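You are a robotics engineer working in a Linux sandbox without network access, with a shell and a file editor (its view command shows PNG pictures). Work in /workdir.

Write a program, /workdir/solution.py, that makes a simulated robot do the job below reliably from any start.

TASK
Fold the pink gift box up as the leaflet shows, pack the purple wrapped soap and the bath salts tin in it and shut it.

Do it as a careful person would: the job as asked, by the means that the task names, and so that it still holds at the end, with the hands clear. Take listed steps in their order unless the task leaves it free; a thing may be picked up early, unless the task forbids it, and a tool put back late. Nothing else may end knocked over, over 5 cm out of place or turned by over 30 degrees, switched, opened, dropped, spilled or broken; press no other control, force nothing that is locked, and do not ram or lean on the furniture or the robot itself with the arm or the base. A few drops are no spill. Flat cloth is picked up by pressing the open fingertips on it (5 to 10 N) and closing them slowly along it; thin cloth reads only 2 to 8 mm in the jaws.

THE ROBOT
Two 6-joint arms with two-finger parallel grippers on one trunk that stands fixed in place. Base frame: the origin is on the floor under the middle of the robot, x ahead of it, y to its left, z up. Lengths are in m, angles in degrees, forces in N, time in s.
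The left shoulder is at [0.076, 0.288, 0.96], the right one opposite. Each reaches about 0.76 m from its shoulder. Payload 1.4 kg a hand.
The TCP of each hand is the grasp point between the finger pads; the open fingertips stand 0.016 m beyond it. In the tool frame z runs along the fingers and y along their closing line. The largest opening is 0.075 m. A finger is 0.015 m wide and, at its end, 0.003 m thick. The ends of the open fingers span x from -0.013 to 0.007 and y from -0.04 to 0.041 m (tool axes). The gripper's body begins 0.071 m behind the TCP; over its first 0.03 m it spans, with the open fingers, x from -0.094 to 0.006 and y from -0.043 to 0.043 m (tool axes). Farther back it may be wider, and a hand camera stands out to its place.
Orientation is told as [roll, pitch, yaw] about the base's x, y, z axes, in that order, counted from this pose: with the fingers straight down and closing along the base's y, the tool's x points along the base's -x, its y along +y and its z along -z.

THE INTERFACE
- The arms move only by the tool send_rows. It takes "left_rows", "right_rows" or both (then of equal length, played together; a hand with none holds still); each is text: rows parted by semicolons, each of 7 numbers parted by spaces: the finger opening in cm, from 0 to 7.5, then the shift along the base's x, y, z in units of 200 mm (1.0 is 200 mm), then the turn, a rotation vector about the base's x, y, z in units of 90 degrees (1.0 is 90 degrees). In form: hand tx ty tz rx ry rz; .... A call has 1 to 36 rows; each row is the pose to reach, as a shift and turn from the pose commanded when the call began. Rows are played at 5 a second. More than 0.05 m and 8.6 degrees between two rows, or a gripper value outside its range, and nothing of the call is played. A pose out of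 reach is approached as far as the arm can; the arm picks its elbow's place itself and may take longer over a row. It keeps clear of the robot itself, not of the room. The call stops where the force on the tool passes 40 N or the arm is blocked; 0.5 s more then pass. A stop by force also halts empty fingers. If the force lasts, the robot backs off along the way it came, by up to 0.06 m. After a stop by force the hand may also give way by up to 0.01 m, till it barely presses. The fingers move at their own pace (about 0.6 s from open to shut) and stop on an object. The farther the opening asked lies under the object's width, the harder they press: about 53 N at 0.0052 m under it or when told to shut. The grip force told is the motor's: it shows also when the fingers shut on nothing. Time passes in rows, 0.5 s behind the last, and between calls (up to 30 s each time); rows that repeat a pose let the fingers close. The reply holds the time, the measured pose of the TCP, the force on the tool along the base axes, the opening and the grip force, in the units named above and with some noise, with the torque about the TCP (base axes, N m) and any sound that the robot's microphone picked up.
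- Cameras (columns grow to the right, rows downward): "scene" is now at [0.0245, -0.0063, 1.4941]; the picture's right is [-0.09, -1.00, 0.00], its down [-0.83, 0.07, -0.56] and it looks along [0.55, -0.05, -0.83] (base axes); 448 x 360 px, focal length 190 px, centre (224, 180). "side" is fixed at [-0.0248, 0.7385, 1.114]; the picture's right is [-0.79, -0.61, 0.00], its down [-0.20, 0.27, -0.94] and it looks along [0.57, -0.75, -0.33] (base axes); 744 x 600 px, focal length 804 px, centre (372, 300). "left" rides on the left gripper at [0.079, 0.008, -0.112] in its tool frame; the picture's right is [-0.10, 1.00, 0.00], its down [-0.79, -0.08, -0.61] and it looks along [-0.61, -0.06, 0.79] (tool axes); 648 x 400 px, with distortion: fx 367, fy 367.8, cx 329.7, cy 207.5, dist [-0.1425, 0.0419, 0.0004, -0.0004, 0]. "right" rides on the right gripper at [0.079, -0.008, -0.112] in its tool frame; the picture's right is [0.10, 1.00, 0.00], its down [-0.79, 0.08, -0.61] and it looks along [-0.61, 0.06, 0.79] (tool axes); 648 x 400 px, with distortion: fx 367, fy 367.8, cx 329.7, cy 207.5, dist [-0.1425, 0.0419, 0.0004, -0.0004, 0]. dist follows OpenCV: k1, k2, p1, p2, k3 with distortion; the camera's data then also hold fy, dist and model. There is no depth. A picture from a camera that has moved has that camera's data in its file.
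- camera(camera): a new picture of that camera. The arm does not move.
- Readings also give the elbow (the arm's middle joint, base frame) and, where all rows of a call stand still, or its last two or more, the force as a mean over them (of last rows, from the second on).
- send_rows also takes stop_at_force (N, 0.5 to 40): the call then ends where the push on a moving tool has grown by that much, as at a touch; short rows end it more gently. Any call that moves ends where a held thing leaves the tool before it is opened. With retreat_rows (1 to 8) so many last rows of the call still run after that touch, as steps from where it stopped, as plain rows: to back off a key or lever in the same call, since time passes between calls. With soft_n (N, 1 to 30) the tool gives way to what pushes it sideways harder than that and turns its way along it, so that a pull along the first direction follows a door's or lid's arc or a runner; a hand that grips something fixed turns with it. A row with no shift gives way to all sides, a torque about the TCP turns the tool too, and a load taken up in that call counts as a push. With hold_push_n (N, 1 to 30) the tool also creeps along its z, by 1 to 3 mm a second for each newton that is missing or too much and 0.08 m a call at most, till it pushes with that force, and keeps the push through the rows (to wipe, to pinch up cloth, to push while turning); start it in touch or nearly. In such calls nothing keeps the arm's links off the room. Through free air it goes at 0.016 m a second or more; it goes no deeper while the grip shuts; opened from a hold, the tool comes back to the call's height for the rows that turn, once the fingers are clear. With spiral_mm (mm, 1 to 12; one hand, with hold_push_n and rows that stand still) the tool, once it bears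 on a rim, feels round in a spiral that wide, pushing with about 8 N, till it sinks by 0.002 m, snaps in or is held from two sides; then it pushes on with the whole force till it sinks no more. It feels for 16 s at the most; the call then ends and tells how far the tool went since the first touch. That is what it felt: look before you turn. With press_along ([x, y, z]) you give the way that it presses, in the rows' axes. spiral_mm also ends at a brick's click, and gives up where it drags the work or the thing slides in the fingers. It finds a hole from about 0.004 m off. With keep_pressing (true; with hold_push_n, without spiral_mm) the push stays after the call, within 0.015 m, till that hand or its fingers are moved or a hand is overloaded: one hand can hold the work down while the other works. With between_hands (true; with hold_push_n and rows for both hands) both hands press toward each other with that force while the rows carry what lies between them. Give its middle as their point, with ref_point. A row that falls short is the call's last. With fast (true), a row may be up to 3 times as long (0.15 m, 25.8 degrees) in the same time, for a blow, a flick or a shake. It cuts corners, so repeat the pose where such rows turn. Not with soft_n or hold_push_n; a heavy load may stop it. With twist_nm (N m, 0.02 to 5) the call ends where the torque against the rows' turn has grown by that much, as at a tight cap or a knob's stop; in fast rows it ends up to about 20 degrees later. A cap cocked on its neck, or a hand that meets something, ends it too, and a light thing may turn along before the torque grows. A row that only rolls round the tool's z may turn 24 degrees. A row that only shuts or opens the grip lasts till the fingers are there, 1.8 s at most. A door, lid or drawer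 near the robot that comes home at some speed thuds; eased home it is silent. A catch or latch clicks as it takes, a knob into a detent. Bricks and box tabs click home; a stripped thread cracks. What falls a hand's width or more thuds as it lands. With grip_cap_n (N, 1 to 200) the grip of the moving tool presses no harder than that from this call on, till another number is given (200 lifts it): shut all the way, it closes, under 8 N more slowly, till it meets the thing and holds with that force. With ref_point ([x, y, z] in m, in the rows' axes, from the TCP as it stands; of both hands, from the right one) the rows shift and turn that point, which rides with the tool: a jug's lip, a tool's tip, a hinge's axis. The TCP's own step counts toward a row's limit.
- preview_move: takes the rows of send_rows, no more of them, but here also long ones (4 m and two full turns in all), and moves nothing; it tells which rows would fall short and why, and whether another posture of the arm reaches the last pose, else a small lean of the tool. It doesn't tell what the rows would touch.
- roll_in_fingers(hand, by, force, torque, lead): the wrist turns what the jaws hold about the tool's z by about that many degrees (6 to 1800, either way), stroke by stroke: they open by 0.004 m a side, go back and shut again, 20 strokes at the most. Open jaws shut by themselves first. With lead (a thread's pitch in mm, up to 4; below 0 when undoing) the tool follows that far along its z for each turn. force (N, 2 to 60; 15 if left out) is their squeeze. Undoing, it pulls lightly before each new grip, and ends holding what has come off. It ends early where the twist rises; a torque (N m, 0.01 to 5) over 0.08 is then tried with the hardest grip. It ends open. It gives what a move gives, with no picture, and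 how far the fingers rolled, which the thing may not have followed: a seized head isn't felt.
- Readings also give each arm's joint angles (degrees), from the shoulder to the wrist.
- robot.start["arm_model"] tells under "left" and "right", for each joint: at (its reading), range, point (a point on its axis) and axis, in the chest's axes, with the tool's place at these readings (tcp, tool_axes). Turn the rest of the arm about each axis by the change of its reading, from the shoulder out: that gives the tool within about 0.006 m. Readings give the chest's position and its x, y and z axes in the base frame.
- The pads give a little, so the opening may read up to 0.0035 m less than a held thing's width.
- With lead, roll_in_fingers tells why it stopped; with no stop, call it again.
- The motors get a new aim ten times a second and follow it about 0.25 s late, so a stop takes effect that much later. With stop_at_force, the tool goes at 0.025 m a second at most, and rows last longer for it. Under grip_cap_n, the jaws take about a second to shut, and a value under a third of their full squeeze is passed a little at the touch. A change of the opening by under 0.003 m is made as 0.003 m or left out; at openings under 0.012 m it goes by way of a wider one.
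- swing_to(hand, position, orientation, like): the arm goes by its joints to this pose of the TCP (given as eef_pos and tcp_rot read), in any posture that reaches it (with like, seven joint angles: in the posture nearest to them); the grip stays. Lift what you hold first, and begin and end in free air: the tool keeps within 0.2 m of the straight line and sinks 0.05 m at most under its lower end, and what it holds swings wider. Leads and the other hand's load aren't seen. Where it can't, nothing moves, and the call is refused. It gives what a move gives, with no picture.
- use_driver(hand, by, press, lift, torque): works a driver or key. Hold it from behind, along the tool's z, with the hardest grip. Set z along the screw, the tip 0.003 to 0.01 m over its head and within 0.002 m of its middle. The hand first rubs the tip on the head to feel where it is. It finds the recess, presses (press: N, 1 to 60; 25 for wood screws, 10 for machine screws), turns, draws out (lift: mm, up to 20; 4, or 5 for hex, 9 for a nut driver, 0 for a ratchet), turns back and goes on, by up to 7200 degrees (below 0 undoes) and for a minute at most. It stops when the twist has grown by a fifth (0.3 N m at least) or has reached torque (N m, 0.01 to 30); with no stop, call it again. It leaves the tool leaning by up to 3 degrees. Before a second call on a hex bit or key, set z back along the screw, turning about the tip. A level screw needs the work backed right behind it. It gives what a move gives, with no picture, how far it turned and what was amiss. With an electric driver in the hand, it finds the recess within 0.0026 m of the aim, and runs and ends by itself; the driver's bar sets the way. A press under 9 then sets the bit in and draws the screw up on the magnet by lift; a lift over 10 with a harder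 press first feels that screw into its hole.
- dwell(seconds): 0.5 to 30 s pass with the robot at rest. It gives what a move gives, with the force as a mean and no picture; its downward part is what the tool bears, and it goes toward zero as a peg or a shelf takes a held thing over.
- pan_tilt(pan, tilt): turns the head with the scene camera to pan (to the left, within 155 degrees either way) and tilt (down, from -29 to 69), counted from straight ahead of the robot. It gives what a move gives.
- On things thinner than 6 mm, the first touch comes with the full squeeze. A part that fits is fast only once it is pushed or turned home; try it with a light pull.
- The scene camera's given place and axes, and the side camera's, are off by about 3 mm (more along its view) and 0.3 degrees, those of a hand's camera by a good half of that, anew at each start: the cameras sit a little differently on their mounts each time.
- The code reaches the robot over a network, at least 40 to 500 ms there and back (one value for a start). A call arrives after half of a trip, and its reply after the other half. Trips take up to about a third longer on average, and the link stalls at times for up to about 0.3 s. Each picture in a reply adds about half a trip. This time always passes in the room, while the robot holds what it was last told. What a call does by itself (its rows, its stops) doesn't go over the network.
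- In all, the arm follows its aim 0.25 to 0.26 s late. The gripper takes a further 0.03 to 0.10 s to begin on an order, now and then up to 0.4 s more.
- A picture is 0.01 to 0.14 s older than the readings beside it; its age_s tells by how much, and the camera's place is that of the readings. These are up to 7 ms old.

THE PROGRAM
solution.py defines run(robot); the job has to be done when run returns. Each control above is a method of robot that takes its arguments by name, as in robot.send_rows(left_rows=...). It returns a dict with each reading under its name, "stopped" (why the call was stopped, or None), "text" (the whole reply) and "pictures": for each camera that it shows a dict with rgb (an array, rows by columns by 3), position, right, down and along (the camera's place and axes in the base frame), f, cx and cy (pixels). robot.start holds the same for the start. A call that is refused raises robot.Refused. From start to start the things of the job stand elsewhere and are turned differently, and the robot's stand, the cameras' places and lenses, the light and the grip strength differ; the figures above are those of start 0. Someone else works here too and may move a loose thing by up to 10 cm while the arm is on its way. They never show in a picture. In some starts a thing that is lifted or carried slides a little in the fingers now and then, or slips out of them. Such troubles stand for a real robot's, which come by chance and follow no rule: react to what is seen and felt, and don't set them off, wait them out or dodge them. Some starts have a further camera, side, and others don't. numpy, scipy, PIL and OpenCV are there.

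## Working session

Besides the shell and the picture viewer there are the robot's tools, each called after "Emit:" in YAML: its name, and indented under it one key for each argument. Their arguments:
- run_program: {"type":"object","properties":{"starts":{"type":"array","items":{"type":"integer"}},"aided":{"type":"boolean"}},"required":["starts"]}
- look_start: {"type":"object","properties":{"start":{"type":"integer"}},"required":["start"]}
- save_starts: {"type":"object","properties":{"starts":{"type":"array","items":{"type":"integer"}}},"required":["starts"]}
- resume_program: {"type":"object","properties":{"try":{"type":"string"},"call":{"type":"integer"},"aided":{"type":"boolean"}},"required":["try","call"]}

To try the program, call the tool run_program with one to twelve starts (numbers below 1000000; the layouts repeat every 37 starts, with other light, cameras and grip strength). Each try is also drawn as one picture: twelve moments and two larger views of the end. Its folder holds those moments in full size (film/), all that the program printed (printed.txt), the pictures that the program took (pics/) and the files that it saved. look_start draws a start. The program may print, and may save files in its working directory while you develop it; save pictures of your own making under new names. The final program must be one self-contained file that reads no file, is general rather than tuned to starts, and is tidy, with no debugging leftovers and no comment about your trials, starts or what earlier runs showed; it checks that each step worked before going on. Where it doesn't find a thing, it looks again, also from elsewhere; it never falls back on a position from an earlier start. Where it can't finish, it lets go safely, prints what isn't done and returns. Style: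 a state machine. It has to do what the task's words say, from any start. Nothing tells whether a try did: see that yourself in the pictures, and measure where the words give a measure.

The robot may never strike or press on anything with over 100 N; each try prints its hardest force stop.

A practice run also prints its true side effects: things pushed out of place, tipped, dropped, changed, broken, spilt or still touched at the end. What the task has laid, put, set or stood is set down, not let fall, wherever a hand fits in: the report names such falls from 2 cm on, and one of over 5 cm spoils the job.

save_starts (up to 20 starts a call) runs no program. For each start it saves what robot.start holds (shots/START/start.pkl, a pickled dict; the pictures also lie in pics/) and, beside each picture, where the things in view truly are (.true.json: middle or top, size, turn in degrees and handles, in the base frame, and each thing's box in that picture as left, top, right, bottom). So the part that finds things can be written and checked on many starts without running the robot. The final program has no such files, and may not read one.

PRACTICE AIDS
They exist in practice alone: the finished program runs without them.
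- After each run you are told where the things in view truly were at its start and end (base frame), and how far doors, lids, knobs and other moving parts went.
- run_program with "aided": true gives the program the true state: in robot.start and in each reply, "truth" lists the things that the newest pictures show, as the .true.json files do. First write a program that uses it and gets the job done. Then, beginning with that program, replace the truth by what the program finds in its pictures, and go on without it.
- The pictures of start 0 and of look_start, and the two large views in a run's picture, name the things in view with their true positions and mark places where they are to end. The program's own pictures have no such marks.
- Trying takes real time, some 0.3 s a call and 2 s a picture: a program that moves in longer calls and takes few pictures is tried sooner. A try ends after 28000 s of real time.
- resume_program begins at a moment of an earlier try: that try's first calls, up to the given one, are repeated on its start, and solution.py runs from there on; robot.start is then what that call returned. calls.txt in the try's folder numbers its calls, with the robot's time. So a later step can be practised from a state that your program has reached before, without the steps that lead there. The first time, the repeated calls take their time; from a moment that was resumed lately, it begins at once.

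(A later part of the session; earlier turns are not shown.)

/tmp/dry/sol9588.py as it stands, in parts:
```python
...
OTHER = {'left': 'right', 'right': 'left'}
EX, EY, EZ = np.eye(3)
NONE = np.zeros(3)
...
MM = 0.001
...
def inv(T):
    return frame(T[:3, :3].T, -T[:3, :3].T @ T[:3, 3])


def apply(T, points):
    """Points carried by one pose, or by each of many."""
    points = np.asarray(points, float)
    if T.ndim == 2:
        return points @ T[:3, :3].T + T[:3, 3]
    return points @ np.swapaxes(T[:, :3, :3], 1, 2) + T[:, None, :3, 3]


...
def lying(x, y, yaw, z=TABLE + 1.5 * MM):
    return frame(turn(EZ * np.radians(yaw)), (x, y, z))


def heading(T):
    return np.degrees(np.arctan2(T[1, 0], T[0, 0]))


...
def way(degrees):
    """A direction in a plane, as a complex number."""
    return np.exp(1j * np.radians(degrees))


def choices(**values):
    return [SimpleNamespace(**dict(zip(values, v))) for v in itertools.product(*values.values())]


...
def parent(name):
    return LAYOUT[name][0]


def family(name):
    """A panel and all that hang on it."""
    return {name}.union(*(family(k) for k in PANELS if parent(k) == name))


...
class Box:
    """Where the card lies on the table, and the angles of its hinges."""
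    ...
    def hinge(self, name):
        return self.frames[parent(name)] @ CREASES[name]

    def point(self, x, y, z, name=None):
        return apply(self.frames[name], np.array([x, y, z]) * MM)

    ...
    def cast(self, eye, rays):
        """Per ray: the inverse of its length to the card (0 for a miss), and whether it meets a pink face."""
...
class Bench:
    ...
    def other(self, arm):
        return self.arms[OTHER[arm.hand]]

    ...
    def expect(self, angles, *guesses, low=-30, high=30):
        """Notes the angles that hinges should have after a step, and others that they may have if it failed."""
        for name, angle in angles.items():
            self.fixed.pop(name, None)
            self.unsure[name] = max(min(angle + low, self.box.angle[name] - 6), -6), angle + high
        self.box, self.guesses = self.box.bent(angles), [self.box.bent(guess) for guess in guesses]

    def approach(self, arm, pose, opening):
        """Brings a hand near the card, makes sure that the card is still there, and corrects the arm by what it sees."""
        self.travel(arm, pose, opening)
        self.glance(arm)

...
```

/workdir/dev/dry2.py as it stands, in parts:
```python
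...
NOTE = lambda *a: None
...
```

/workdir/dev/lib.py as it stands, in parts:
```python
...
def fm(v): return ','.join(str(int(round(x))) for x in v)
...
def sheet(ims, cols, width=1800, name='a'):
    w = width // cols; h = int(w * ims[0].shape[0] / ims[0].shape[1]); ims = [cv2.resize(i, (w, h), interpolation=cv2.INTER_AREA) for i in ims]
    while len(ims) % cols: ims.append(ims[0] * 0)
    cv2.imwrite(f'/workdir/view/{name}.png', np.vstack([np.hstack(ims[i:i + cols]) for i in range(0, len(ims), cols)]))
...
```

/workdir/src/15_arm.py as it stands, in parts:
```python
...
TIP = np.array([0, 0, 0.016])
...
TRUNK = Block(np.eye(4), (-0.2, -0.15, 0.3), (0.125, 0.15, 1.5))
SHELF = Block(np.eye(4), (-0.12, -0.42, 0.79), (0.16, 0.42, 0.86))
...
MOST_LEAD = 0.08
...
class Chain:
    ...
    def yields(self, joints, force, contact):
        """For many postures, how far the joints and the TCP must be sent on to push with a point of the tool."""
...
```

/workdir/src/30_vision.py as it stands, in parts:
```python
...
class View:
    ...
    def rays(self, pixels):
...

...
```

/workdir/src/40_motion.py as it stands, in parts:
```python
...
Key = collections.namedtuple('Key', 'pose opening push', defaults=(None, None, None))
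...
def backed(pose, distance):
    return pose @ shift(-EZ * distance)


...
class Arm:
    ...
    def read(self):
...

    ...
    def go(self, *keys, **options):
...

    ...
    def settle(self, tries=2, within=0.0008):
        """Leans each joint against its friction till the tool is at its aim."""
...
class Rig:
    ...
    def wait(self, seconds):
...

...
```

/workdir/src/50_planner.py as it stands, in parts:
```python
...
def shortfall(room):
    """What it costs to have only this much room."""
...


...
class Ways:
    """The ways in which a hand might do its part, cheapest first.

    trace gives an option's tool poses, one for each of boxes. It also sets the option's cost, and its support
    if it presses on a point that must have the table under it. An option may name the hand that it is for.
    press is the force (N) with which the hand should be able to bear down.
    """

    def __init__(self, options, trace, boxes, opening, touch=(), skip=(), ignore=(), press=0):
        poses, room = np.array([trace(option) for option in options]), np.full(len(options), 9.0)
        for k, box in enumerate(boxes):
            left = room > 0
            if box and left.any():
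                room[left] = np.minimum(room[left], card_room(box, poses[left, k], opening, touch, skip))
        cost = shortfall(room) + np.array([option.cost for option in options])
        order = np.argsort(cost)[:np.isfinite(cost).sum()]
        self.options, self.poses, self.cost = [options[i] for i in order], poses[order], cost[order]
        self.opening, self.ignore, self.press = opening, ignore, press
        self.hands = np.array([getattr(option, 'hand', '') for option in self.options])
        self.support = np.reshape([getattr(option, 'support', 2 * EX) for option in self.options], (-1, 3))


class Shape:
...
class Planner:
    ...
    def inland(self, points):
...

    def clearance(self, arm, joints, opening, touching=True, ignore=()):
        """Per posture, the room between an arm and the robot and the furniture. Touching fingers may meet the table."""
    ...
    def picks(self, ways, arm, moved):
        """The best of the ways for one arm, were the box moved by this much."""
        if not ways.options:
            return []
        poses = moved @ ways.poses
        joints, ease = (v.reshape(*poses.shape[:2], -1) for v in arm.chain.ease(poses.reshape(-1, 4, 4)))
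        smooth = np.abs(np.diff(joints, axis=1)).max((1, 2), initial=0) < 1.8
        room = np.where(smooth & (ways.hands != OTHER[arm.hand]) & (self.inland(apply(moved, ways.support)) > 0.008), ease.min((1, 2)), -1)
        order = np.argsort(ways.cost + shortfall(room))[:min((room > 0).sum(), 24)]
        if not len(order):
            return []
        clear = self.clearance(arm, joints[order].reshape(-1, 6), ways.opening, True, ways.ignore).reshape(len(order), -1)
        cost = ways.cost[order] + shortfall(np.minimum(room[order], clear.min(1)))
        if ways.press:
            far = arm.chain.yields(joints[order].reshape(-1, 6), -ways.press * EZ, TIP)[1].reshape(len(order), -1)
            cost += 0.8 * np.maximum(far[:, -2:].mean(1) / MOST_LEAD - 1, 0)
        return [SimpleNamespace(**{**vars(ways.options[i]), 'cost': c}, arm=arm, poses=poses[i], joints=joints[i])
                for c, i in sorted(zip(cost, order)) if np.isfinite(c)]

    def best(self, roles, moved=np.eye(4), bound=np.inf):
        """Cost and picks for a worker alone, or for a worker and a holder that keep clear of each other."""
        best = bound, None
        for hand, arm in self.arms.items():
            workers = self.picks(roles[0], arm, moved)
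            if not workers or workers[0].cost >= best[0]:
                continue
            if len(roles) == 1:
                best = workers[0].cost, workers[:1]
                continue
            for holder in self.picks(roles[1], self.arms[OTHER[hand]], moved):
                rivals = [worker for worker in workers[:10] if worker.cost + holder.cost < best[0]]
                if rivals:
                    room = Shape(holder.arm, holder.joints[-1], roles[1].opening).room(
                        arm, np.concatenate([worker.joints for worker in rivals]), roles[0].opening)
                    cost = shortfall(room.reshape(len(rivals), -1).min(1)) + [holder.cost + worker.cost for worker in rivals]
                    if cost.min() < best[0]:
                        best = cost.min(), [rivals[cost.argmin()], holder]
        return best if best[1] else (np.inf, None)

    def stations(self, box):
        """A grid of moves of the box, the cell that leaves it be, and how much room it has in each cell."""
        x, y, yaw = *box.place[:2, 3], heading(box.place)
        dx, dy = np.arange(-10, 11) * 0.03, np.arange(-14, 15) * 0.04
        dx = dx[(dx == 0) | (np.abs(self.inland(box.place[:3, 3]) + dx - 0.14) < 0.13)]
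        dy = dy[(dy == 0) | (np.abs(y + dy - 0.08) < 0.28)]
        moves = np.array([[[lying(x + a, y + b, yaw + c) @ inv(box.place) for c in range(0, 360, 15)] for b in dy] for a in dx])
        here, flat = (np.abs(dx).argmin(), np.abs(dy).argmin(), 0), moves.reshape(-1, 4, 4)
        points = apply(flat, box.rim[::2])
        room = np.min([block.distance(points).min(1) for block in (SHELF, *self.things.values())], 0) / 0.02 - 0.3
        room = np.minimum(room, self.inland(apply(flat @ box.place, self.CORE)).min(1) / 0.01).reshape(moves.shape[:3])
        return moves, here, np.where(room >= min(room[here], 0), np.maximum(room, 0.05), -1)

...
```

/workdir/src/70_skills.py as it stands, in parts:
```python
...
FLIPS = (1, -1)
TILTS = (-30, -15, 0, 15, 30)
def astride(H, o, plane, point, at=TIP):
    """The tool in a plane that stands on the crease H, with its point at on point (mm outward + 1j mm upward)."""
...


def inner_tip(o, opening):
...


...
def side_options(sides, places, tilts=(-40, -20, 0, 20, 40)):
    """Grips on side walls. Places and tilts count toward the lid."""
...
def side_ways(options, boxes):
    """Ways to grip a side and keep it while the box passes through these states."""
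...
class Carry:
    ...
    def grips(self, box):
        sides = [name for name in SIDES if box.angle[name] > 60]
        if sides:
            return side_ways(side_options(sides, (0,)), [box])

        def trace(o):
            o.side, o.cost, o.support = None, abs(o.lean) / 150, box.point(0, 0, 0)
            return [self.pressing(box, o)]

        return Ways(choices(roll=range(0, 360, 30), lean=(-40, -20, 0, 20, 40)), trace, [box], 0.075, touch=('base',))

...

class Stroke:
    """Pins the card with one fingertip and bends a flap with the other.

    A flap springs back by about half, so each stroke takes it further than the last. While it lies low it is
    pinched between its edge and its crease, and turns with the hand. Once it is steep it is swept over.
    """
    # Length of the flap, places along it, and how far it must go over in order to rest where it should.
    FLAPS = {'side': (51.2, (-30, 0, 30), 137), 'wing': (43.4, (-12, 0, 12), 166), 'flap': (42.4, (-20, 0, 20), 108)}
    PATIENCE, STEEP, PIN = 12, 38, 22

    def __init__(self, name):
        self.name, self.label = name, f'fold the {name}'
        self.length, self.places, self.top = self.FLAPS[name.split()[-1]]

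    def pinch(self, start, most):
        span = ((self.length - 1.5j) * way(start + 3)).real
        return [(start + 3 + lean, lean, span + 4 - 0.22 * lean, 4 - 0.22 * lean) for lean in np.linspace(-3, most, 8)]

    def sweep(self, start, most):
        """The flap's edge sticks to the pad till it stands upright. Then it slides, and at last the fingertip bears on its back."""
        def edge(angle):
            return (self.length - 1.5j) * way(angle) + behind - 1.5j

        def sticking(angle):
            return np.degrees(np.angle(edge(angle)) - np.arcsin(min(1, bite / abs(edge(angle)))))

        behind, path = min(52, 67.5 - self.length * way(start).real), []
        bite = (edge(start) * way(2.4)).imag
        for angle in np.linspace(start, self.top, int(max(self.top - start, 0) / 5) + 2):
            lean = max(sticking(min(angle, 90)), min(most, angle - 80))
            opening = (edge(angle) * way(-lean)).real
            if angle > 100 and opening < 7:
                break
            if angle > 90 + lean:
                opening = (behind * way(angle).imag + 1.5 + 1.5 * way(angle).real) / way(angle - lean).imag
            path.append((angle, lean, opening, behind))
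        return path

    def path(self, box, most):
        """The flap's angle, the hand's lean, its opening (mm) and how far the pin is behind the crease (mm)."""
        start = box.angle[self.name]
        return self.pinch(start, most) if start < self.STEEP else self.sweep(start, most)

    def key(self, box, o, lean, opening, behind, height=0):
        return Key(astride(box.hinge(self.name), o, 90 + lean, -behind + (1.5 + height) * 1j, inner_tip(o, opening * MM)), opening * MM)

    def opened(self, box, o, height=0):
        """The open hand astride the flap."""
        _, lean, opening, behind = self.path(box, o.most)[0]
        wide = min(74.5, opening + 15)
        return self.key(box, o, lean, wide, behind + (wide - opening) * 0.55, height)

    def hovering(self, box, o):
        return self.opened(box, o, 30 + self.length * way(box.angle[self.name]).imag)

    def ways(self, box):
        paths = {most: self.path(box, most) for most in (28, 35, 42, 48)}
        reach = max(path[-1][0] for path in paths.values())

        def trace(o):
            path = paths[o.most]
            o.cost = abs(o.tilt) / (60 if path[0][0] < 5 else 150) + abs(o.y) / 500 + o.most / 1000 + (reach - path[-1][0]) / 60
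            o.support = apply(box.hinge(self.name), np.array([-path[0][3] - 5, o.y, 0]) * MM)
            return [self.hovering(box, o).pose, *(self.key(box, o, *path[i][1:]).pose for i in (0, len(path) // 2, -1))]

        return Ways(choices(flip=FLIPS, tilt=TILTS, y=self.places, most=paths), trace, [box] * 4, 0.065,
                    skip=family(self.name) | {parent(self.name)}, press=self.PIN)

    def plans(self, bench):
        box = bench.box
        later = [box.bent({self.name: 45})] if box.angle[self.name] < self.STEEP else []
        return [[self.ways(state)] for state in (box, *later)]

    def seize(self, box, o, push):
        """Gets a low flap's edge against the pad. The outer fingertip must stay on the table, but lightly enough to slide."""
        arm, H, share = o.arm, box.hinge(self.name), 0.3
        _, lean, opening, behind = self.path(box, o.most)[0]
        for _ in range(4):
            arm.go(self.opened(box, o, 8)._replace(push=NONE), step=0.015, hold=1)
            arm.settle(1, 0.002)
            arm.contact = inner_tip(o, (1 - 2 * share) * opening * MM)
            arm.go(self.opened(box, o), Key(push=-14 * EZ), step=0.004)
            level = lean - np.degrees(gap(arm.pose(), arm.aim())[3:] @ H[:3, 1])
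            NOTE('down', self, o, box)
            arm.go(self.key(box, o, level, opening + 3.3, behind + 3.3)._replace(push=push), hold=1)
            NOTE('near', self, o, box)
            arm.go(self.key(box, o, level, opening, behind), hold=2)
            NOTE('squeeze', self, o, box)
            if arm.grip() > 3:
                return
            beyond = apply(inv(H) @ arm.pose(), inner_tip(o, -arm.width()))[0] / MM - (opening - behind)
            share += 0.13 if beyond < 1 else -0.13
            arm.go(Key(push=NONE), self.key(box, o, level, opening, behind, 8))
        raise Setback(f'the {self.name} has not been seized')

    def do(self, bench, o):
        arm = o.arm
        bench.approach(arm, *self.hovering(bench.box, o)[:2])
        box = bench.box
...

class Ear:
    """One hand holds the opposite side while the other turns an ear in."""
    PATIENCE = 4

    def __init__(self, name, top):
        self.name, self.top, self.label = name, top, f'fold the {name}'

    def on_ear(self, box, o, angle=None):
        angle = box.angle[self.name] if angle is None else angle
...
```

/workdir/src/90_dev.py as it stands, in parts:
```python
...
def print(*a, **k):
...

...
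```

```bash
cd /workdir; cat src/30_vision.py; cat dev/dry2.py
```

```text
# ---------------------------------------------------------------- fitting the card to pictures

class View:
    """A picture freed of its lens distortion, with the pose that its camera is believed to have."""

    def __init__(self, picture, pose):
        rgb, self.pose, self.f = picture['rgb'], pose, picture['f']
        centre = np.array([picture['cx'], picture['cy']]) - 0.5
        lens = np.array([[self.f, 0, centre[0]], [0, picture.get('fy', self.f), centre[1]], [0, 0, 1]])
        border = np.array([48, 24]) * ('dist' in picture)
        self.centre, self.size = centre + border, np.array(rgb.shape[1::-1]) + 2 * border
        plain = np.array([[self.f, 0, self.centre[0]], [0, self.f, self.centre[1]], [0, 0, 1]])
        maps = cv2.initUndistortRectifyMap(lens, np.array(picture.get('dist', np.zeros(5)), float), None, plain,
                                           tuple(map(int, self.size)), cv2.CV_32FC1)
        self.rgb = cv2.remap(rgb, *maps, cv2.INTER_LINEAR, borderMode=cv2.BORDER_REPLICATE)
        self.clear = cv2.remap(np.pad(np.ones(np.subtract(rgb.shape[:2], 6), np.uint8), 3), *maps, cv2.INTER_NEAREST)
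        r, g, b = self.colours(0.7)
        # Where the light burns the card out it is white, not pink.
        white, dark, purple = np.maximum(b - 205, 0), np.maximum(60 - r, 0), np.maximum(b - r - 20, 0)
        self.pink = np.clip(r + b - 2 * g + 0.8 * white - 0.5 * dark - 6 * purple, -25, 70)

    def colours(self, blur):
        return cv2.split(cv2.GaussianBlur(self.rgb.astype(np.float32), (0, 0), blur))

    def project(self, points):
        """Pixels and depths."""
        p = apply(inv(self.pose), points)
        return p[..., :2] / np.maximum(p[..., 2:], 0.01) * self.f + self.centre, p[..., 2]

    def rays(self, pixels):
        return np.c_[(pixels - self.centre) / self.f, np.ones(len(pixels))] @ self.pose[:3, :3].T

    def on_level(self, pixels, z):
        rays = self.rays(pixels)
        return self.pose[:3, 3] + rays * ((z - self.pose[2, 3]) / np.minimum(rays[:, 2:], -1e-3))

    @staticmethod
    def read(image, pixels):
        rows = np.asarray(pixels, np.float32).reshape(-1, pixels.shape[-2], 2)
        if not rows.size:
            return np.zeros(pixels.shape[:-1], image.dtype)
        parts = [cv2.remap(image, rows[i:i + 30000], None, cv2.INTER_LINEAR) for i in range(0, len(rows), 30000)]
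        return np.concatenate(parts).reshape(pixels.shape[:-1])

    def hide(self, points, margin=5):
        """Leaves out the part of the picture that a convex thing with these points covers."""
        pixels, depth = self.project(points)
        if (depth > 0.02).sum() > 2:
            hull = cv2.convexHull(np.clip(pixels[depth > 0.02], -3000, 3000).astype(np.int32))
            cv2.fillConvexPoly(self.clear, hull, 0)
            cv2.polylines(self.clear, [hull], True, 0, 2 * margin)

    def edges(self, box, every=1):
        """The rim points at which this view should see pink end, each with the way out of the pink."""
        eye, R = self.pose[:3, 3], box.stack[RIM.panel[::every], :3, :3]
        up, out = np.r_[R[:, :, 2], -R[:, :, 2]], np.tile(np.einsum('nij,nj->ni', R, RIM.out[::every]), (2, 1))
        points = np.tile(box.rim[::every], (2, 1)) + up * HALF_CARD * MM
        pixels, depth = self.project(points)
        facing = np.maximum(np.sum(up * (eye - points), 1), np.sum(out * (eye - points), 1)) > 0
        i = np.flatnonzero(facing & (depth > 0.04) & (self.read(self.clear, pixels) > 0))
        along = self.project(points[i] + MM * np.cross(up[i], out[i]))[0] - pixels[i]
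        scale = np.linalg.norm(along, axis=1) + 1e-9
        across = along[:, ::-1] * [1, -1] / scale[:, None]
        near, pink = (v.reshape(2, -1) for v in box.cast(eye, self.rays(np.r_[pixels[i] - across, pixels[i] + across])))
        keep = (pink[0] != pink[1]) & (near.max(0) * (depth[i] - 0.004) < 1) & (scale * depth[i] > 0.25 * MM * self.f)
        i, across = i[keep], (across * np.where(pink[:1].T, 1, -1))[keep]
        return SimpleNamespace(point=points[i], pixel=pixels[i], depth=depth[i], across=across,
                               panel=np.tile(RIM.panel[::every], 2)[i],
                               length=np.tile(RIM.length[::every], 2)[i] * scale[keep] * every / MM)

    def steps(self, edges, reach):
        """Offsets across the edges, and by how much the pink drops at each."""
        offsets = np.arange(-reach - 1.5, reach + 1.51, 0.5)
        line = edges.pixel[:, None] + offsets[:, None] * edges.across[:, None]
        along = edges.across[:, None, ::-1] * [1, -1]
        pink = np.mean([self.read(self.pink, line + t * along) for t in (-4, -2, 0, 2, 4)], 0)
        seen = self.read(self.clear, line)
        drop = (pink[:, :-6] + pink[:, 1:-5] - pink[:, 5:-1] - pink[:, 6:]) / 2
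        return offsets[3:-3], drop * seen[:, :-6] * seen[:, 6:]

    def odds(self):
        """From -1 where there is no card to 1 where there is."""
        return np.clip((cv2.GaussianBlur(self.pink, (0, 0), 1.2) - 17) / 12, -1, 1) * self.clear

    def agreement(self, box, every=2):
        """Pixels of the card's edges that the picture bears out, less those that it does not, plus pink covered."""
        edges = self.edges(box, every)
        offsets, drop = self.steps(edges, 2.5)
        found = (np.minimum(drop / 28, 1) * (1 - (offsets / 4) ** 2)).max(1, initial=0)
        grid = np.mgrid[4:self.size[0]:8, 4:self.size[1]:8].reshape(2, -1).T
        grid = grid[self.clear[grid[:, 1], grid[:, 0]] > 0]
        pink = box.cast(self.pose[:3, 3], self.rays(grid))[1]
        return edges.length @ (found - 0.4) + 2.5 * self.odds[grid[pink, 1], grid[pink, 0]].sum()


def search(views, images, points, weights, place, reach, swing, step=0.012, turn_step=8.0):
    """The place near a given one at which the weighted points gather the most of the images."""
    x, y, yaw = *place[:2, 3], heading(place)
    for _ in range(3):
        xs, ys, yaws = (c + np.arange(-np.ceil(r / s), np.ceil(r / s) + 1) * s for c, r, s in (
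            (x, np.ravel(reach)[0], step), (y, np.ravel(reach)[-1], step), (yaw, swing, turn_step)))
        spots = np.array([(a, b, 0) for a in xs for b in ys])[:, None]
        scores = np.array([sum(view.read(image, view.project(apply(lying(0, 0, a, place[2, 3]), points) + spots)[0])
                               for view, image in zip(views, images)) @ weights for a in yaws])
        i, j = np.unravel_index(scores.argmax(), scores.shape)
        x, y, yaw = *spots[j, 0, :2], yaws[i]
        reach, swing, step, turn_step = step, min(swing, turn_step), step / 3, turn_step / 3
    return lying(x, y, yaw, place[2, 3]), scores.max() / np.abs(weights).sum()


def relocate(views, box, reach, swing, steps=(0.01, 6), skip=()):
    """Finds the box, folded as it is, after it has moved."""
    keep = ~np.isin(RIM.panel, [PANELS.index(name) for name in skip])
    inward = np.einsum('nij,nj->ni', box.stack[RIM.panel, :3, :3], RIM.out) * 0.004
    points = apply(inv(box.place), (box.rim - inward)[keep])[::4]
    images = [np.minimum(view.odds, 2 * view.odds) for view in views]
    return box.at(search(views, images, points, np.ones(len(points)), box.place, reach, swing, *steps)[0])


OWN = 3 + len(PANELS)


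def sensitivity(view, box, e):
    """How far each edge point moves across its edge (pixels) with the box's place, its hinges and the view's pose."""
    H = np.array([box.hinge(name) for name in PANELS])
    slope = np.c_[e.across * view.f, -np.sum(e.across * (e.pixel - view.centre), 1)] / e.depth[:, None] @ view.pose[:3, :3].T
    moments = np.cross(e.point[:, None] - H[:, :3, 3], slope[:, None])
    return np.c_[slope[:, :2], np.cross(e.point - box.place[:3, 3], slope)[:, 2],
                 -np.einsum('nki,ki->nk', moments, H[:, :3, 1]) * CARRIES[e.panel],
                 -slope, -np.cross(e.point - view.pose[:3, 3], slope)]


def spreads(slide, hinges, wobble, views=1):
    return np.r_[slide, slide, slide / 0.15, np.radians([hinges[name] for name in PANELS]),
                 np.tile(np.repeat([wobble[0], np.radians(wobble[1])], 3), views)]


def foreseen(view, box, wobble):
    """The information that a view would give on the box's place and hinges, and its number of edge points."""
    J = sensitivity(view, box, view.edges(box, 2))
    N = J.T @ J + np.diag(spreads(np.inf, dict.fromkeys(PANELS, np.inf), wobble) ** -2.0)
    return N[:OWN, :OWN] - N[:OWN, OWN:] @ np.linalg.solve(N[OWN:, OWN:], N[OWN:, :OWN]), 2 * len(J)


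def refine(views, box, slide, hinges, wobble, reaches=(14, 8, 5, 3)):
    """Fits the box's place, its hinges and the views' poses to the edges in the views.

    slide (m), hinges (degrees per panel) and wobble (m and degrees) say how far these may be off. The result
    holds the box, corrected copies of the views, how many edge points were found and which panels were not.
    """
    views, spread = [copy.copy(view) for view in views], spreads(slide, hinges, wobble, len(views))
    prior, total = np.diag(spread ** -2.0), np.zeros(len(spread))
    for reach in reaches:
        rows, drops, panels = [], [], []
        for v, view in enumerate(views):
            e = view.edges(box)
            offsets, drop = view.steps(e, reach)
            J = np.zeros((len(drop), len(spread)))
            J[:, np.r_[:OWN, OWN + 6 * v:OWN + 6 * v + 6]] = sensitivity(view, box, e)
            rows.append(J), drops.append(drop), panels.append(e.panel)
        J, drop, panels, step = np.vstack(rows), np.vstack(drops), np.concatenate(panels), np.zeros(len(spread))
        peak = np.pad((drop[:, 1:-1] >= drop[:, :-2]) & (drop[:, 1:-1] > drop[:, 2:]), ((0, 0), (1, 1)))
        strength, each = peak * np.clip(drop / 25 - 0.25, 0, 1), np.arange(len(drop))
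        for window in np.geomspace(reach, max(0.8, reach / 4), 6):
            match = strength / (1 + ((offsets - (J @ step)[:, None]) / window) ** 2) ** 2
            j = np.clip(match.argmax(1), 1, len(offsets) - 2)
            a, b, c = (drop[each, j + d] for d in (-1, 0, 1))
            target = offsets[j] + 0.5 * np.clip(0.5 * (a - c) / np.minimum(a - 2 * b + c, -1e-6), -1, 1)
            weighted = J.T * match[each, j] / (1.5 * window) ** 2
            normal = weighted @ J + prior
            step = np.linalg.solve(normal, weighted @ target - prior @ total)
        total += step
        box = Box(lying(*box.place[:2, 3] + step[:2], heading(box.place) + np.degrees(step[2])),
                  {name: box.angle[name] + d for name, d in zip(PANELS, np.degrees(step[3:OWN]))})
        for view, d in zip(views, step[OWN:].reshape(-1, 6)):
            view.pose = shift(d[:3]) @ about(view.pose[:3, 3], d[3:]) @ view.pose
    found, covariance = (strength[each, j] > 0.2) & (np.abs(target - J @ step) < 1.5), np.linalg.inv(normal)
    hits, tries = np.bincount(panels, found, len(PANELS)), np.bincount(panels, minlength=len(PANELS))
    return SimpleNamespace(box=box, views=views, count=found.sum(), expected=len(found), covariance=covariance,
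                           share=found.sum() / max(len(found), 1), score=sum(view.agreement(box) for view in views),
                           doubt=dict(zip(PANELS, np.degrees(np.sqrt(np.diag(covariance)[3:OWN])))),
                           missed=[name for name, hit, n in zip(PANELS, hits, tries) if hit < 0.45 * n - 3])


def scan(views, box, name, low, high):
    """The box with one hinge at the angle that agrees best with the views."""
    trials = [box.bent({name: angle}) for angle in np.arange(low, high + 1, 3.0)]
    return max(trials, key=lambda trial: sum(view.agreement(trial) for view in views))


"""Dry run: perfect robot, perfect eyes. dry2.py layouts..."""
import sys, os, glob, pickle, json
text = '\n\n'.join(open(f).read().strip('\n') + '\n' for f in sorted(glob.glob('/workdir/src/[1-9]*.py'))).replace('#CONFIG#', "CONFIG = dict(pics=0, save=0, moves=0)")
os.makedirs('/tmp/dry', exist_ok=True); open('/tmp/dry/sol%d.py' % os.getpid(), 'w').write(text)
exec(compile(text, '/tmp/dry/sol%d.py' % os.getpid(), 'exec'))
LAY = pickle.load(open('/workdir/dev/layouts.pkl', 'rb'))
class Fake:
    class Refused(Exception): pass
    def __init__(s, start):
        s.start = dict(start); s.st = {k: v for k, v in start.items() if k not in ('pictures',)}; s.pics = start['pictures']
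        s.T = {h: frame(from_rpy(start[h + '_tcp_rot']), start[h + '_eef_pos']) for h in HANDS}; s.rows = 0; s.held = 0
    def put(s, h, T):
        s.T[h] = T; s.st[h + '_eef_pos'] = T[:3, 3].tolist(); s.st[h + '_tcp_rot'] = to_rpy(T[:3, :3]).tolist()
    def reply(s, t=0): s.st['time'] += t + 0.8; return {**s.st, 'stopped': None, 'text': 'heard: click' if isinstance(DEV.job and DEV.job.skill, LockFront) and t == 0.6000000000000001 * 0 + s.mark else ''}
    mark = -1
    def send_rows(s, left_rows=None, right_rows=None, **k):
        for h, rows in (('left', left_rows), ('right', right_rows)):
            if not rows: continue
            A = s.T[h]; n = len(rows.split(';')); assert n <= 36
            for r in rows.split(';'):
                v = np.array(r.split(), float); T = frame(turn(v[4:] * np.pi / 2) @ A[:3, :3], A[:3, 3] + v[1:4] * 0.2); d = gap(T, s.T[h])
                assert np.linalg.norm(d[:3]) <= 0.05 and np.degrees(np.linalg.norm(d[3:])) <= 8.6 and 0 <= v[0] <= 7.5, ('row', h, d, v)
                s.put(h, T); s.st[h + '_grip_width'] = v[0] / 100; s.rows += 1
                if k.get('grip_cap_n') in (15, 40) and isinstance(DEV.job.skill, Pack): s.held = DEV.job.skill.gift.size[1]
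                if k.get('grip_cap_n') == 200: s.held = 0
                s.st[h + '_grip_width'] = max(s.held, v[0] / 100)
        return s.reply(n * 0.2)
    def swing_to(s, hand, position, orientation, **k): s.put(hand, frame(from_rpy(orientation), position)); return s.reply(2)
    def dwell(s, seconds): return s.reply(seconds)
    def pan_tilt(s, **k): return s.reply()
def survey(b, pan):
    t = L['truth']['pink gift box']; g = [L['truth'].get(x.name) for x in b.gifts]
    tray = L['tray'] if K not in (1, 21) else lying(*(np.array(g[0]['centre'][:2]) + g[1]['centre'][:2]) / 2, g[0]['yaw'] + 90, TABLE)
    b.planner, b.box = Planner(b.rig, L['table'], L['leaflet'] if K != 26 else L['table'] @ shift((0.38, 0, 0)), tray), b.box.at(lying(*t['centre'][:2], t['yaw']))
def look(b):
    if isinstance(DEV.job.skill, LockFront): b.clicks = 2
    b.box = b.box.bent(b.fixed); b.unsure, b.guesses = {}, []; P('SEEN', est_box(b.box))
    plans = [v for a in b.arms.values() if a.calibrated for v in b.viewpoints(a, b.box.rim.mean(0), count=10)]
    if not plans: P('NO VIEW')
    else: b.take(min(plans, key=lambda v: v.distance))
def calibrate(b, arm): arm.calibrated = arm.chain
def gfind(g, views, near, reach):
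    if g.place is not None: return g.place
    if g.name in TRUE: return TRUE[g.name]
    t = L['truth'][g.name]; return lying(*t['centre'][:2], t['yaw'], TABLE + 0.003 + g.size[2])
_find = Bench.find
def find(b, g):
    if g.place is not None: TRUE[g.name] = g.place
    if isinstance(DEV.job.skill, Pull) and b.hunted: TRUE[g.name] = shift(-unit(g.place[:3, 3] * [1, 1, 0]) * 0.05) @ g.place
    _find(b, g)
def picture(arm): return Bench.view_from(arm, arm.goal)
Bench.survey, Bench.look, Bench.calibrate, Bench.glance, Gift.find, Arm.picture, Bench.find = survey, look, calibrate, lambda b, a: None, gfind, picture, find
NOTE = lambda *a: None
_print = lambda *a, **k: __builtins__.print(*a, **k) if 'file' in k else None
for K in map(int, [a for a in sys.argv[1:] if a.isdigit()]):
    L = LAY[K]; os.makedirs(f'/tmp/dry/{K}', exist_ok=True); os.chdir(f'/tmp/dry/{K}'); DEV.out = None; DEV.calls = 0; DEV.job = None; TRUE = {}
    f = Fake(pickle.load(open(f'/workdir/shots/{K}/start.pkl', 'rb')))
    if 'prof' in sys.argv:
        import cProfile, pstats; cProfile.run('run(f)', '/tmp/dry/prof'); pstats.Stats('/tmp/dry/prof').sort_stats('cumtime').print_stats(35)
    else: run(f)
    lines = open('out.txt').read().splitlines()
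    __builtins__.print(K, f"edge {L['table'][0, 3]:.2f} yaw {L['truth']['pink gift box']['yaw']:.0f}", lines[-1].split(']')[0][:40], 'carries', sum('CARRY' in l for l in lines), 'works', sum('WORK' in l for l in lines),
                       [l.split('PRINT ')[1][:60] for l in lines if 'PRINT' in l][-4:], 'CRASH' * any('CRASH' in l for l in lines), flush=True)
```

```bash
cd /workdir; cat > /tmp/q.py <<'E'
exec(open('/workdir/dev/lib.py').read())
LAY = pickle.load(open('/workdir/dev/layouts.pkl', 'rb'))
ims=[]
for K in sorted(range(37), key=lambda k: LAY[k]['table'][0,3]):
    L=LAY[K]; t=L['truth']['pink gift box']; b=Box(lying(*t['centre'][:2], t['yaw']))
    inl=apply(inv(L['table']), b.rim)[:,0]
    s=[apply(inv(L['table']), b.point(x,0,0))[0] for x in (-81.5,81.5)]
    print(K, f"edge {L['table'][0,3]:.3f} yaw {heading(L['table']):.1f} box {fm(np.array(t['centre'][:2])*1000)} yaw {t['yaw']:.0f} min inland {inl.min()*1000:.0f} crease {min(s)*1000:.0f}")
for K in (2,0):
    ims.append(cv2.imread(f'shots/{K}/pics/000_side.png')); ims.append(cv2.resize(cv2.imread(f'shots/{K}/pics/000_scene.png'),(744,600)))
sheet(ims,2,1400)
E
python3 /tmp/q.py
```

```text
24 edge 0.207 yaw 0.0 box 419,221 yaw 165 min inland 37 crease 134
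31 edge 0.209 yaw 0.0 box 372,163 yaw 6 min inland 19 crease 82
8 edge 0.211 yaw 0.3 box 332,260 yaw 175 min inland -19 crease 42
17 edge 0.211 yaw -0.3 box 410,244 yaw 15 min inland 21 crease 119
18 edge 0.212 yaw 0.0 box 357,158 yaw -160 min inland -14 crease 68
6 edge 0.213 yaw 0.0 box 350,246 yaw -150 min inland -31 crease 66
21 edge 0.213 yaw 0.3 box 448,183 yaw 160 min inland 43 crease 159
3 edge 0.252 yaw 0.0 box 397,243 yaw -148 min inland -24 crease 76
12 edge 0.256 yaw 0.0 box 416,267 yaw 2 min inland 25 crease 79
32 edge 0.256 yaw 0.3 box 381,140 yaw 161 min inland -64 crease 49
22 edge 0.257 yaw 0.0 box 475,44 yaw 29 min inland 1 crease 146
1 edge 0.260 yaw 0.0 box 469,245 yaw 168 min inland 43 crease 129
2 edge 0.260 yaw 0.3 box 426,262 yaw -176 min inland 30 crease 86
10 edge 0.260 yaw -0.3 box 478,181 yaw -180 min inland 84 crease 135
23 edge 0.260 yaw -0.7 box 449,321 yaw -9 min inland 41 crease 105
29 edge 0.260 yaw -0.3 box 398,248 yaw -160 min inland -23 crease 60
9 edge 0.261 yaw -0.3 box 447,222 yaw 172 min inland 34 crease 104
13 edge 0.261 yaw -0.3 box 429,266 yaw -167 min inland 15 crease 87
36 edge 0.263 yaw 0.0 box 491,209 yaw -17 min inland 72 crease 150
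11 edge 0.300 yaw 0.3 box 421,273 yaw -4 min inland -16 crease 41
0 edge 0.308 yaw 0.3 box 462,98 yaw -14 min inland 2 crease 76
26 edge 0.308 yaw 0.0 box 467,191 yaw 148 min inland -65 crease 90
15 edge 0.309 yaw 0.0 box 486,102 yaw 145 min inland -54 crease 110
34 edge 0.311 yaw 0.0 box 474,274 yaw -174 min inland 22 crease 82
25 edge 0.312 yaw 0.0 box 482,136 yaw 141 min inland -69 crease 107
30 edge 0.312 yaw 0.3 box 452,229 yaw -163 min inland -14 crease 63
5 edge 0.316 yaw -0.7 box 488,76 yaw 163 min inland -9 crease 93
7 edge 0.353 yaw 0.3 box 501,246 yaw 33 min inland -76 crease 81
28 edge 0.355 yaw -0.3 box 495,133 yaw 169 min inland -21 crease 59
27 edge 0.356 yaw 0.0 box 494,259 yaw 162 min inland -48 crease 60
16 edge 0.357 yaw 0.0 box 480,195 yaw 162 min inland -63 crease 45
4 edge 0.359 yaw 0.0 box 511,112 yaw 147 min inland -74 crease 84
14 edge 0.359 yaw -0.3 box 472,175 yaw 174 min inland -30 crease 31
35 edge 0.359 yaw -0.3 box 553,113 yaw 153 min inland -17 crease 121
33 edge 0.361 yaw 0.0 box 528,173 yaw -173 min inland 24 crease 86
19 edge 0.364 yaw 0.0 box 472,230 yaw 172 min inland -43 crease 27
20 edge 0.409 yaw -0.3 box 552,210 yaw 143 min inland -93 crease 76
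```

View /workdir/runs/078_start2/film.png

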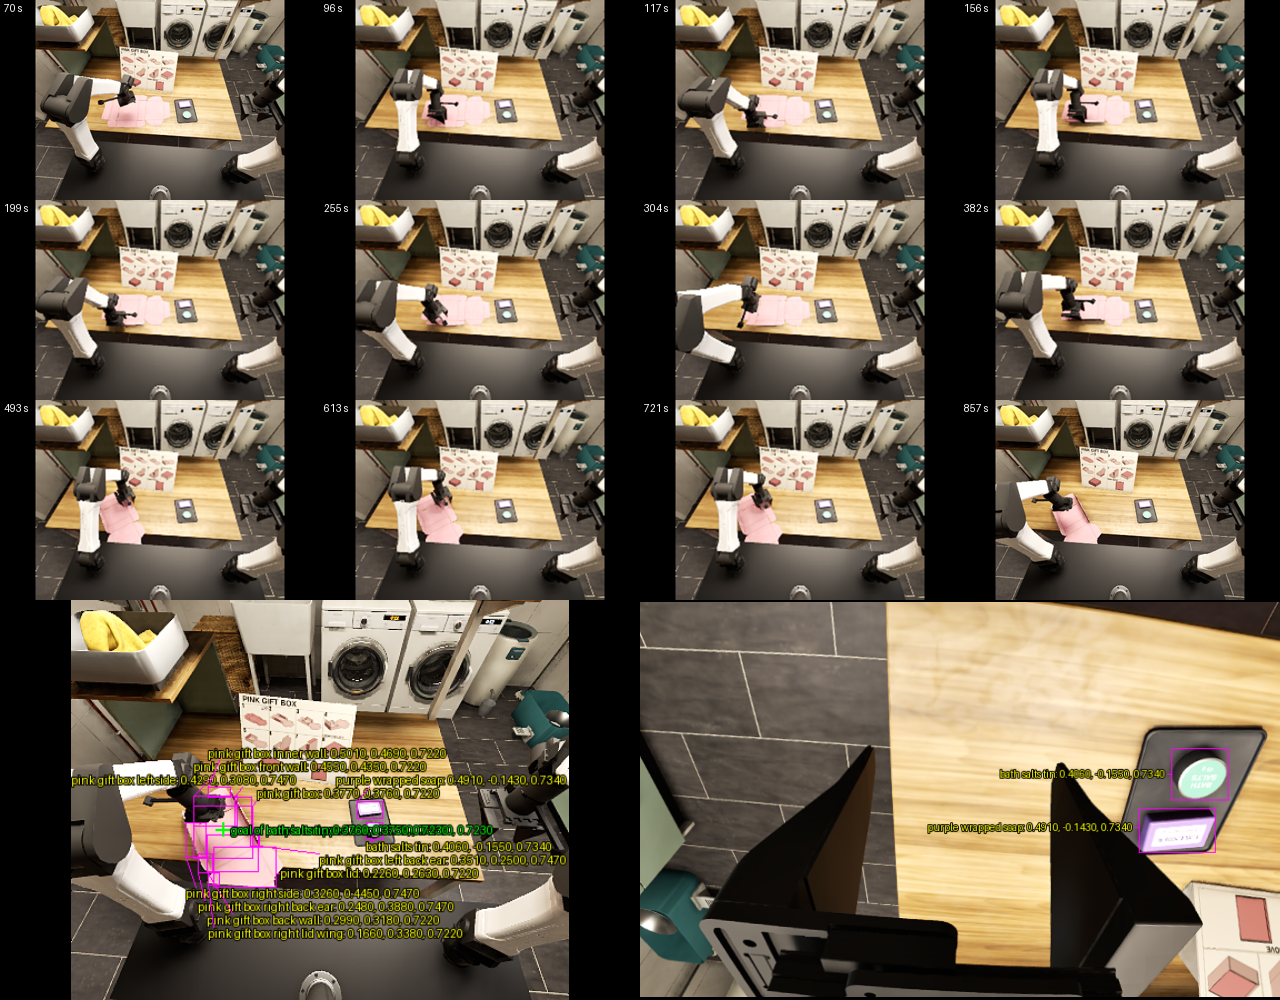

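```bash
cd /workdir; cp -r src /tmp/src_078; python3 - <<'E'
import re
p='src/70_skills.py'; s=open(p).read()
a=s.index('class Stroke:'); b=s.index('class Ear:')
new='''class Stroke:
    """Pins the card with one fingertip and sweeps a flap over with the other.

    A flap that lies flat must stand out over the table's edge, so that the finger can dip under it.
    """
    # Length of the flap, places along it, and how far it must go over in order to rest where it should.
    FLAPS = {'side': (51.2, (-36, -12, 12, 36), 137), 'wing': (43.4, (-12, 0, 12), 166), 'flap': (42.4, (-24, 0, 24), 108)}
    PATIENCE, PIN = 8, 20

    def __init__(self, name):
        self.name, self.label = name, f'fold the {name}'
        self.length, self.places, self.top = self.FLAPS[name.split()[-1]]

    def path(self, start, dip, most):
        """The flap's angle, the hand's lean, its opening (mm) and how far the pin is behind the crease (mm).

        The flap's edge sticks to the pad till it is steep. Then it slides, and at last the fingertip bears on its back.
        """
        def edge(angle):
            return (self.length - 1.5j) * way(angle) + behind - 1.5j

        def sticking(angle):
            return np.degrees(np.angle(edge(angle)) - np.arcsin(min(1, bite / abs(edge(angle)))))

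        behind, path = min(52, (64 - (self.length * way(start + dip)).real) / way(dip).real), []
        bite = (edge(start) * way(dip)).imag
        for angle in np.linspace(start, self.top, int(max(self.top - start, 0) / 5) + 2):
            lean = min(most, max(sticking(min(angle, 90)), angle - 80))
            opening = (edge(angle) * way(-lean)).real - np.interp(angle - lean, (40, 80), (3, 0))
            if angle > 90 + lean:
                opening = (behind * way(angle).imag + 1.5 + 1.5 * way(angle).real) / way(angle - lean).imag
            jams = abs(opening * way(lean) - behind) < 13 if angle > 90 + lean else lean == most and angle - lean < 40
            if path and (jams or opening < 7):
                break
            path.append((angle, lean, opening, behind))
        return path

    def key(self, box, o, lean, opening, behind, height=0):
        pose = astride(box.hinge(self.name), o, 90 + lean, -behind + 1.5j, inner_tip(o, opening * MM))
        return Key(backed(pose, height * MM), opening * MM)

    def opened(self, box, o, height=0):
        """The open hand astride the flap."""
        _, lean, opening, behind = o.path[0]
        wide = min(74.5, opening + 18)
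        return self.key(box, o, lean, wide, behind + (wide - opening - 3) * 0.4, height)

    def hovering(self, box, o):
        start, lean, _, behind = o.path[0]
        return self.opened(box, o, 30 + ((self.length * way(start) + behind) * way(-lean)).imag)

    def ways(self, box):
        start, H = box.angle[self.name], box.hinge(self.name)
        dips = (0,) if start > 40 else [dip for dip in (0, 12, 20, 28) if dip or start > 22]
        paths = {(dip, most): self.path(start, dip, most) for dip in dips for most in (20, 28, 36, 44)}

        def trace(o):
            o.path = paths[o.dip, o.most]
            _, lean, opening, behind = o.path[0]
            o.cost = (abs(o.tilt) / 150 + abs(o.y) / 500 + o.most / 1000 + max(28 - start - o.dip, 0) / 40
                      + (self.top - o.path[-1][0]) / (60 if start > 40 else 200))
            o.support = apply(H, np.array([-behind, o.y, 0]) * MM)
            if o.dip:
                o.void = apply(H, np.array([(opening * way(lean).real - behind, o.y + y, 0) for y in (-9, 9)]) * MM)
            return [self.hovering(box, o).pose, *(self.key(box, o, *o.path[i][1:]).pose for i in (0, len(o.path) // 2, -1))]

        return Ways(choices(flip=FLIPS, tilt=TILTS, y=self.places, dip=dips, most=(20, 28, 36, 44)), trace, [box] * 4, 0.065,
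                    skip=family(self.name) | {parent(self.name)}, press=self.PIN)

    def plans(self, bench):
        return [[self.ways(bench.box)]]

    def do(self, bench, o):
        arm = o.arm
        bench.approach(arm, *self.hovering(bench.box, o)[:2])
        box, (start, *first), (top, lean, opening, behind) = bench.box, o.path[0], o.path[-1]
        bench.expect({self.name: max(start, 0.62 * (top - 10))}, high=20)
        arm.go(self.opened(box, o, 8), step=0.015, hold=1)
        arm.settle(1, 0.002)
        NOTE('over', self, o, box)
        arm.contact = inner_tip(o, np.mean(o.path, 0)[2] * MM)
        arm.go(self.opened(box, o), Key(push=-12 * EZ), self.key(box, o, *first)._replace(push=-self.PIN * EZ - 2 * box.hinge(self.name)[:3, 0]), step=0.004)
        NOTE('down', self, o, box)
        arm.go(*(self.key(box, o, *step[1:]) for step in o.path[1:]), step=0.02, turn_step=8, hold=2)
        NOTE(f'top {top:.0f}', self, o, box)
        bench.rig.wait(15 if top > self.top - 15 else 3)
        back = np.linspace((lean, opening, behind), (min(lean, 12), min(first[1] + 15, 74), behind), 7)[1:]
        arm.go(*(self.key(box, o, *step) for step in back), Key(push=NONE), self.key(box, o, *back[-1], 70))


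'''
s=s[:a]+new+s[b:]
s=s.replace("return side_ways(side_options(sides, (0,)), [box])","return side_ways(side_options(sides, (0,), np.arange(-40, 41, 20) - box.angle['base'] / 2), [box])")
open(p,'w').write(s)

p='src/50_planner.py'; s=open(p).read()
s=s.replace('''    trace gives an option's tool poses, one for each of boxes. It also sets the option's cost, and its support
    if it presses on a point that must have the table under it. An option may name the hand that it is for.
''','''    trace gives an option's tool poses, one for each of boxes. It also sets the option's cost, and may set its support
    (a point that must have the table under it), its void (two that must not) and the hand that it is for.
''')
s=s.replace('''for option in self.options], (-1, 3))
''','''for option in self.options], (-1, 3))
        self.void = np.reshape([getattr(option, 'void', [-2 * EX] * 2) for option in self.options], (-1, 2, 3))
''')
a=s.index("        if not ways.options:\n            return []"); b=s.index("    def best(")
s=s[:a]+'''        footing = np.minimum(self.inland(apply(moved, ways.support)) - 0.01, -0.004 - self.inland(apply(moved, ways.void)).max(1)) / 0.008
        left = np.flatnonzero((footing > 0) & (ways.hands != OTHER[arm.hand]))
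        if not len(left):
            return []
        poses = moved @ ways.poses[left]
        joints, ease = (v.reshape(*poses.shape[:2], -1) for v in arm.chain.ease(poses.reshape(-1, 4, 4)))
        room = np.where(np.abs(np.diff(joints, axis=1)).max((1, 2), initial=0) < 1.8, ease.min((1, 2)), -1)
        cost = ways.cost[left] + shortfall(footing[left] + 0.2)
        order = np.argsort(cost + shortfall(room))[:min((room > 0).sum(), 24)]
        if not len(order):
            return []
        clear = self.clearance(arm, joints[order].reshape(-1, 6), ways.opening, True, ways.ignore).reshape(len(order), -1)
        cost = cost[order] + shortfall(np.minimum(room[order], clear.min(1)))
        if ways.press:
            far = arm.chain.yields(joints[order].reshape(-1, 6), -ways.press * EZ, TIP)[1].reshape(len(order), -1)
            cost += 0.8 * np.maximum(far[:, -2:].mean(1) / MOST_LEAD - 1, 0)
        return [SimpleNamespace(**{**vars(ways.options[left[i]]), 'cost': c}, arm=arm, poses=poses[i], joints=joints[i])
                for c, i in sorted(zip(cost, order)) if np.isfinite(c)]

'''+s[b:]
s=s.replace("dx, dy = np.arange(-10, 11) * 0.03,","dx, dy = np.arange(-15, 16) * 0.02,").replace("dx - 0.14) < 0.13)","dx - 0.15) < 0.14)")
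s=s.replace("for block in (SHELF, *self.things.values())], 0) / 0.02 - 0.3","for block in (TRUNK, SHELF, *self.things.values())], 0) / 0.02 - 0.3")
open(p,'w').write(s)

p='src/30_vision.py'; s=open(p).read()
s=s.replace('''        near, pink = (v.reshape(2, -1) for v in box.cast(eye, self.rays(np.r_[pixels[i] - across, pixels[i] + across])))
        keep = (pink[0] != pink[1]) & (near.max(0) * (depth[i] - 0.004) < 1) & (scale * depth[i] > 0.25 * MM * self.f)
''','''        near, pink = (v.reshape(4, -1) for v in box.cast(eye, self.rays(np.vstack([pixels[i] + d * across for d in (-1, 1, -6, 6)]))))
        keep = (pink[0] != pink[1]) & (pink[2] != pink[3]) & (near[:2].max(0) * (depth[i] - 0.004) < 1) & (scale * depth[i] > 0.25 * MM * self.f)
''')
open(p,'w').write(s)
E
export OMP_NUM_THREADS=1 OPENBLAS_NUM_THREADS=1; (time python3 dev/dry2.py 2 24 8 20) 2>&1 | cut -c1-250; grep -e CARRY -e WORK -e PRINT /tmp/dry/2/out.txt | cut -c1-170
```

```text
2 edge 0.26 yaw -176 [355 t1198 c55 carries 10 works 20 ['The box is folded, packed and shut.'] 
24 edge 0.21 yaw 165 [75 t193 c39 carries 8 works 1 ['Setback: no way to fold the left side', 'Setback: no way to fold the left side', 'Setback: no way to fold the left side', 'Not done: fold the left side, fold the right side and all th'] 
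8 edge 0.21 yaw 175 [21 t65 c48 carries 0 works 0 ['Setback: no way to fold the right side', 'Setback: no way to fold the right side', 'Setback: no way to fold the right side', 'Not done: fold the left side, fold the right side and all th'] 
20 edge 0.41 yaw 143 [34 t117 c23 carries 1 works 2 ['Setback: no way to fold the left side', 'Setback: no way to fold the left side', 'Setback: no way to fold the left side', 'Not done: fold the left side and all that follows.'] 

real	2m50.857s
user	2m33.750s
sys	0m12.105s
[3 t10 c6] == CARRY for fold the right side left roll=240 lean=0 cost=0.00 -> 366,302,721 yaw -176.0 
[9 t26 c9] == CARRY for fold the right side left roll=270 lean=0 cost=0.00 -> 371,348,721 yaw -176.0 
[15 t40 c10] == WORK fold the right side left flip=-1 tilt=-15 y=-12 dip=20 most=28 cost=0.72
[23 t69 c10] == WORK fold the right side left flip=-1 tilt=0 y=-12 dip=0 most=20 cost=0.05
[31 t106 c14] == CARRY for fold the left side left side=right side flip=-1 tilt=0.00 y=0.00 cost=0.00 -> 371,245,721 yaw 4.0 rs=7
[40 t135 c17] == WORK fold the left side left flip=1 tilt=15 y=-12 dip=20 most=28 cost=0.69
[48 t163 c17] == WORK fold the left side left flip=1 tilt=0 y=12 dip=0 most=20 cost=0.05
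[56 t200 c19] == CARRY for fold the left front ear left side=right side flip=-1 tilt=0.00 y=0.00 cost=0.00 -> 371,165,721 yaw 34.0 rs=
[64 t221 c19] == WORK fold the left front ear right flip=1 tilt=-85.00 y=-3.00 cost=0.03 | left side=right side flip=-1 tilt=20.00 y=20.00 cost=0.10
[64 t221 c19] == WORK fold the left front ear right flip=1 tilt=-85.00 y=-3.00 cost=0.03 | left side=right side flip=-1 tilt=20.00 y=20.00 cost=0.10
[80 t275 c19] == WORK fold the right back ear left flip=-1 tilt=-85.00 y=-3.00 cost=0.04 | right side=left side flip=1 tilt=20.00 y=25.00 cost=0.16
[97 t335 c21] == CARRY for fold the right front ear left side=right side flip=-1 tilt=0.00 y=0.00 cost=0.00 -> 351,165,721 yaw -26.0 rs
[106 t363 c21] == WORK fold the right front ear right flip=1 tilt=85.00 y=3.00 cost=0.02 | left side=left side flip=-1 tilt=-20.00 y=-20.00 cost=0.15
[123 t424 c21] == WORK fold the left back ear left flip=-1 tilt=85.00 y=3.00 cost=0.04 | right side=right side flip=1 tilt=-20.00 y=-25.00 cost=0.10
[140 t481 c22] == WORK roll the front wall in right flip=-1 tilt=15 y=30 cost=0.60 | left side=left side flip=-1 tilt=-0.00 y=-20.00 cost=0.15
[164 t544 c22] == WORK click the front wall home left flip=1 tilt=0 y=0 cost=0.04
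[186 t593 c30] == CARRY for fold the back wall up left side=right side flip=-1 tilt=0.00 y=0.00 cost=0.00 -> 439,163,721 yaw 34.0 fw=
[194 t612 c32] == WORK fold the back wall up right cost=0.25 | left cost=0.04
[209 t680 c36] == CARRY for fold the left wing left side=right side flip=-1 tilt=-25.00 y=0.00 cost=0.12 -> 358,349,776 yaw 4.0 base
[218 t705 c36] == WORK fold the left wing left flip=-1 tilt=-15 y=0 dip=28 most=28 cost=0.22
[226 t750 c39] == CARRY for fold the right wing left side=right side flip=-1 tilt=-25.00 y=0.00 cost=0.12 -> 428,220,776 yaw 154.0 ba
[235 t776 c42] == WORK fold the right wing left flip=-1 tilt=0 y=0 dip=12 most=36 cost=1.05
[243 t799 c43] == WORK fold the right wing left flip=-1 tilt=0 y=0 dip=0 most=28 cost=0.06
[251 t838 c47] == CARRY for fold the flap left side=right side flip=-1 tilt=-5.00 y=0.00 cost=0.03 -> 385,304,776 yaw 34.0 bas
[260 t864 c47] == WORK fold the flap left flip=-1 tilt=0 y=0 dip=28 most=20 cost=0.30
[268 t902 c47] == WORK stand the box on its base left side=right side flip=-1 tilt=-15.00 y=0.00 cost=0.08
[279 t934 c52] == CARRY for pack the purple wrapped soap left side=right side flip=-1 tilt=0.00 y=0.00 cost=0.00 -> 419,123,721 yaw 34.0 fw=
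[287 t956 c52] == WORK pack the purple wrapped soap right roll=0 lean=0 cant=-6 cost=0.98 hand=right half=-1 end=-90
[304 t1011 c53] == WORK pack the bath salts tin left roll=0 lean=-25 cant=0 cost=0.18 hand=left half=1.00 end=0
[321 t1065 c54] == WORK shut the lid right cost=0.19 | left flip=-1 tilt=-15 y=0 cost=0.14
[355 t1198 c55] PRINT The box is folded, packed and shut.
```

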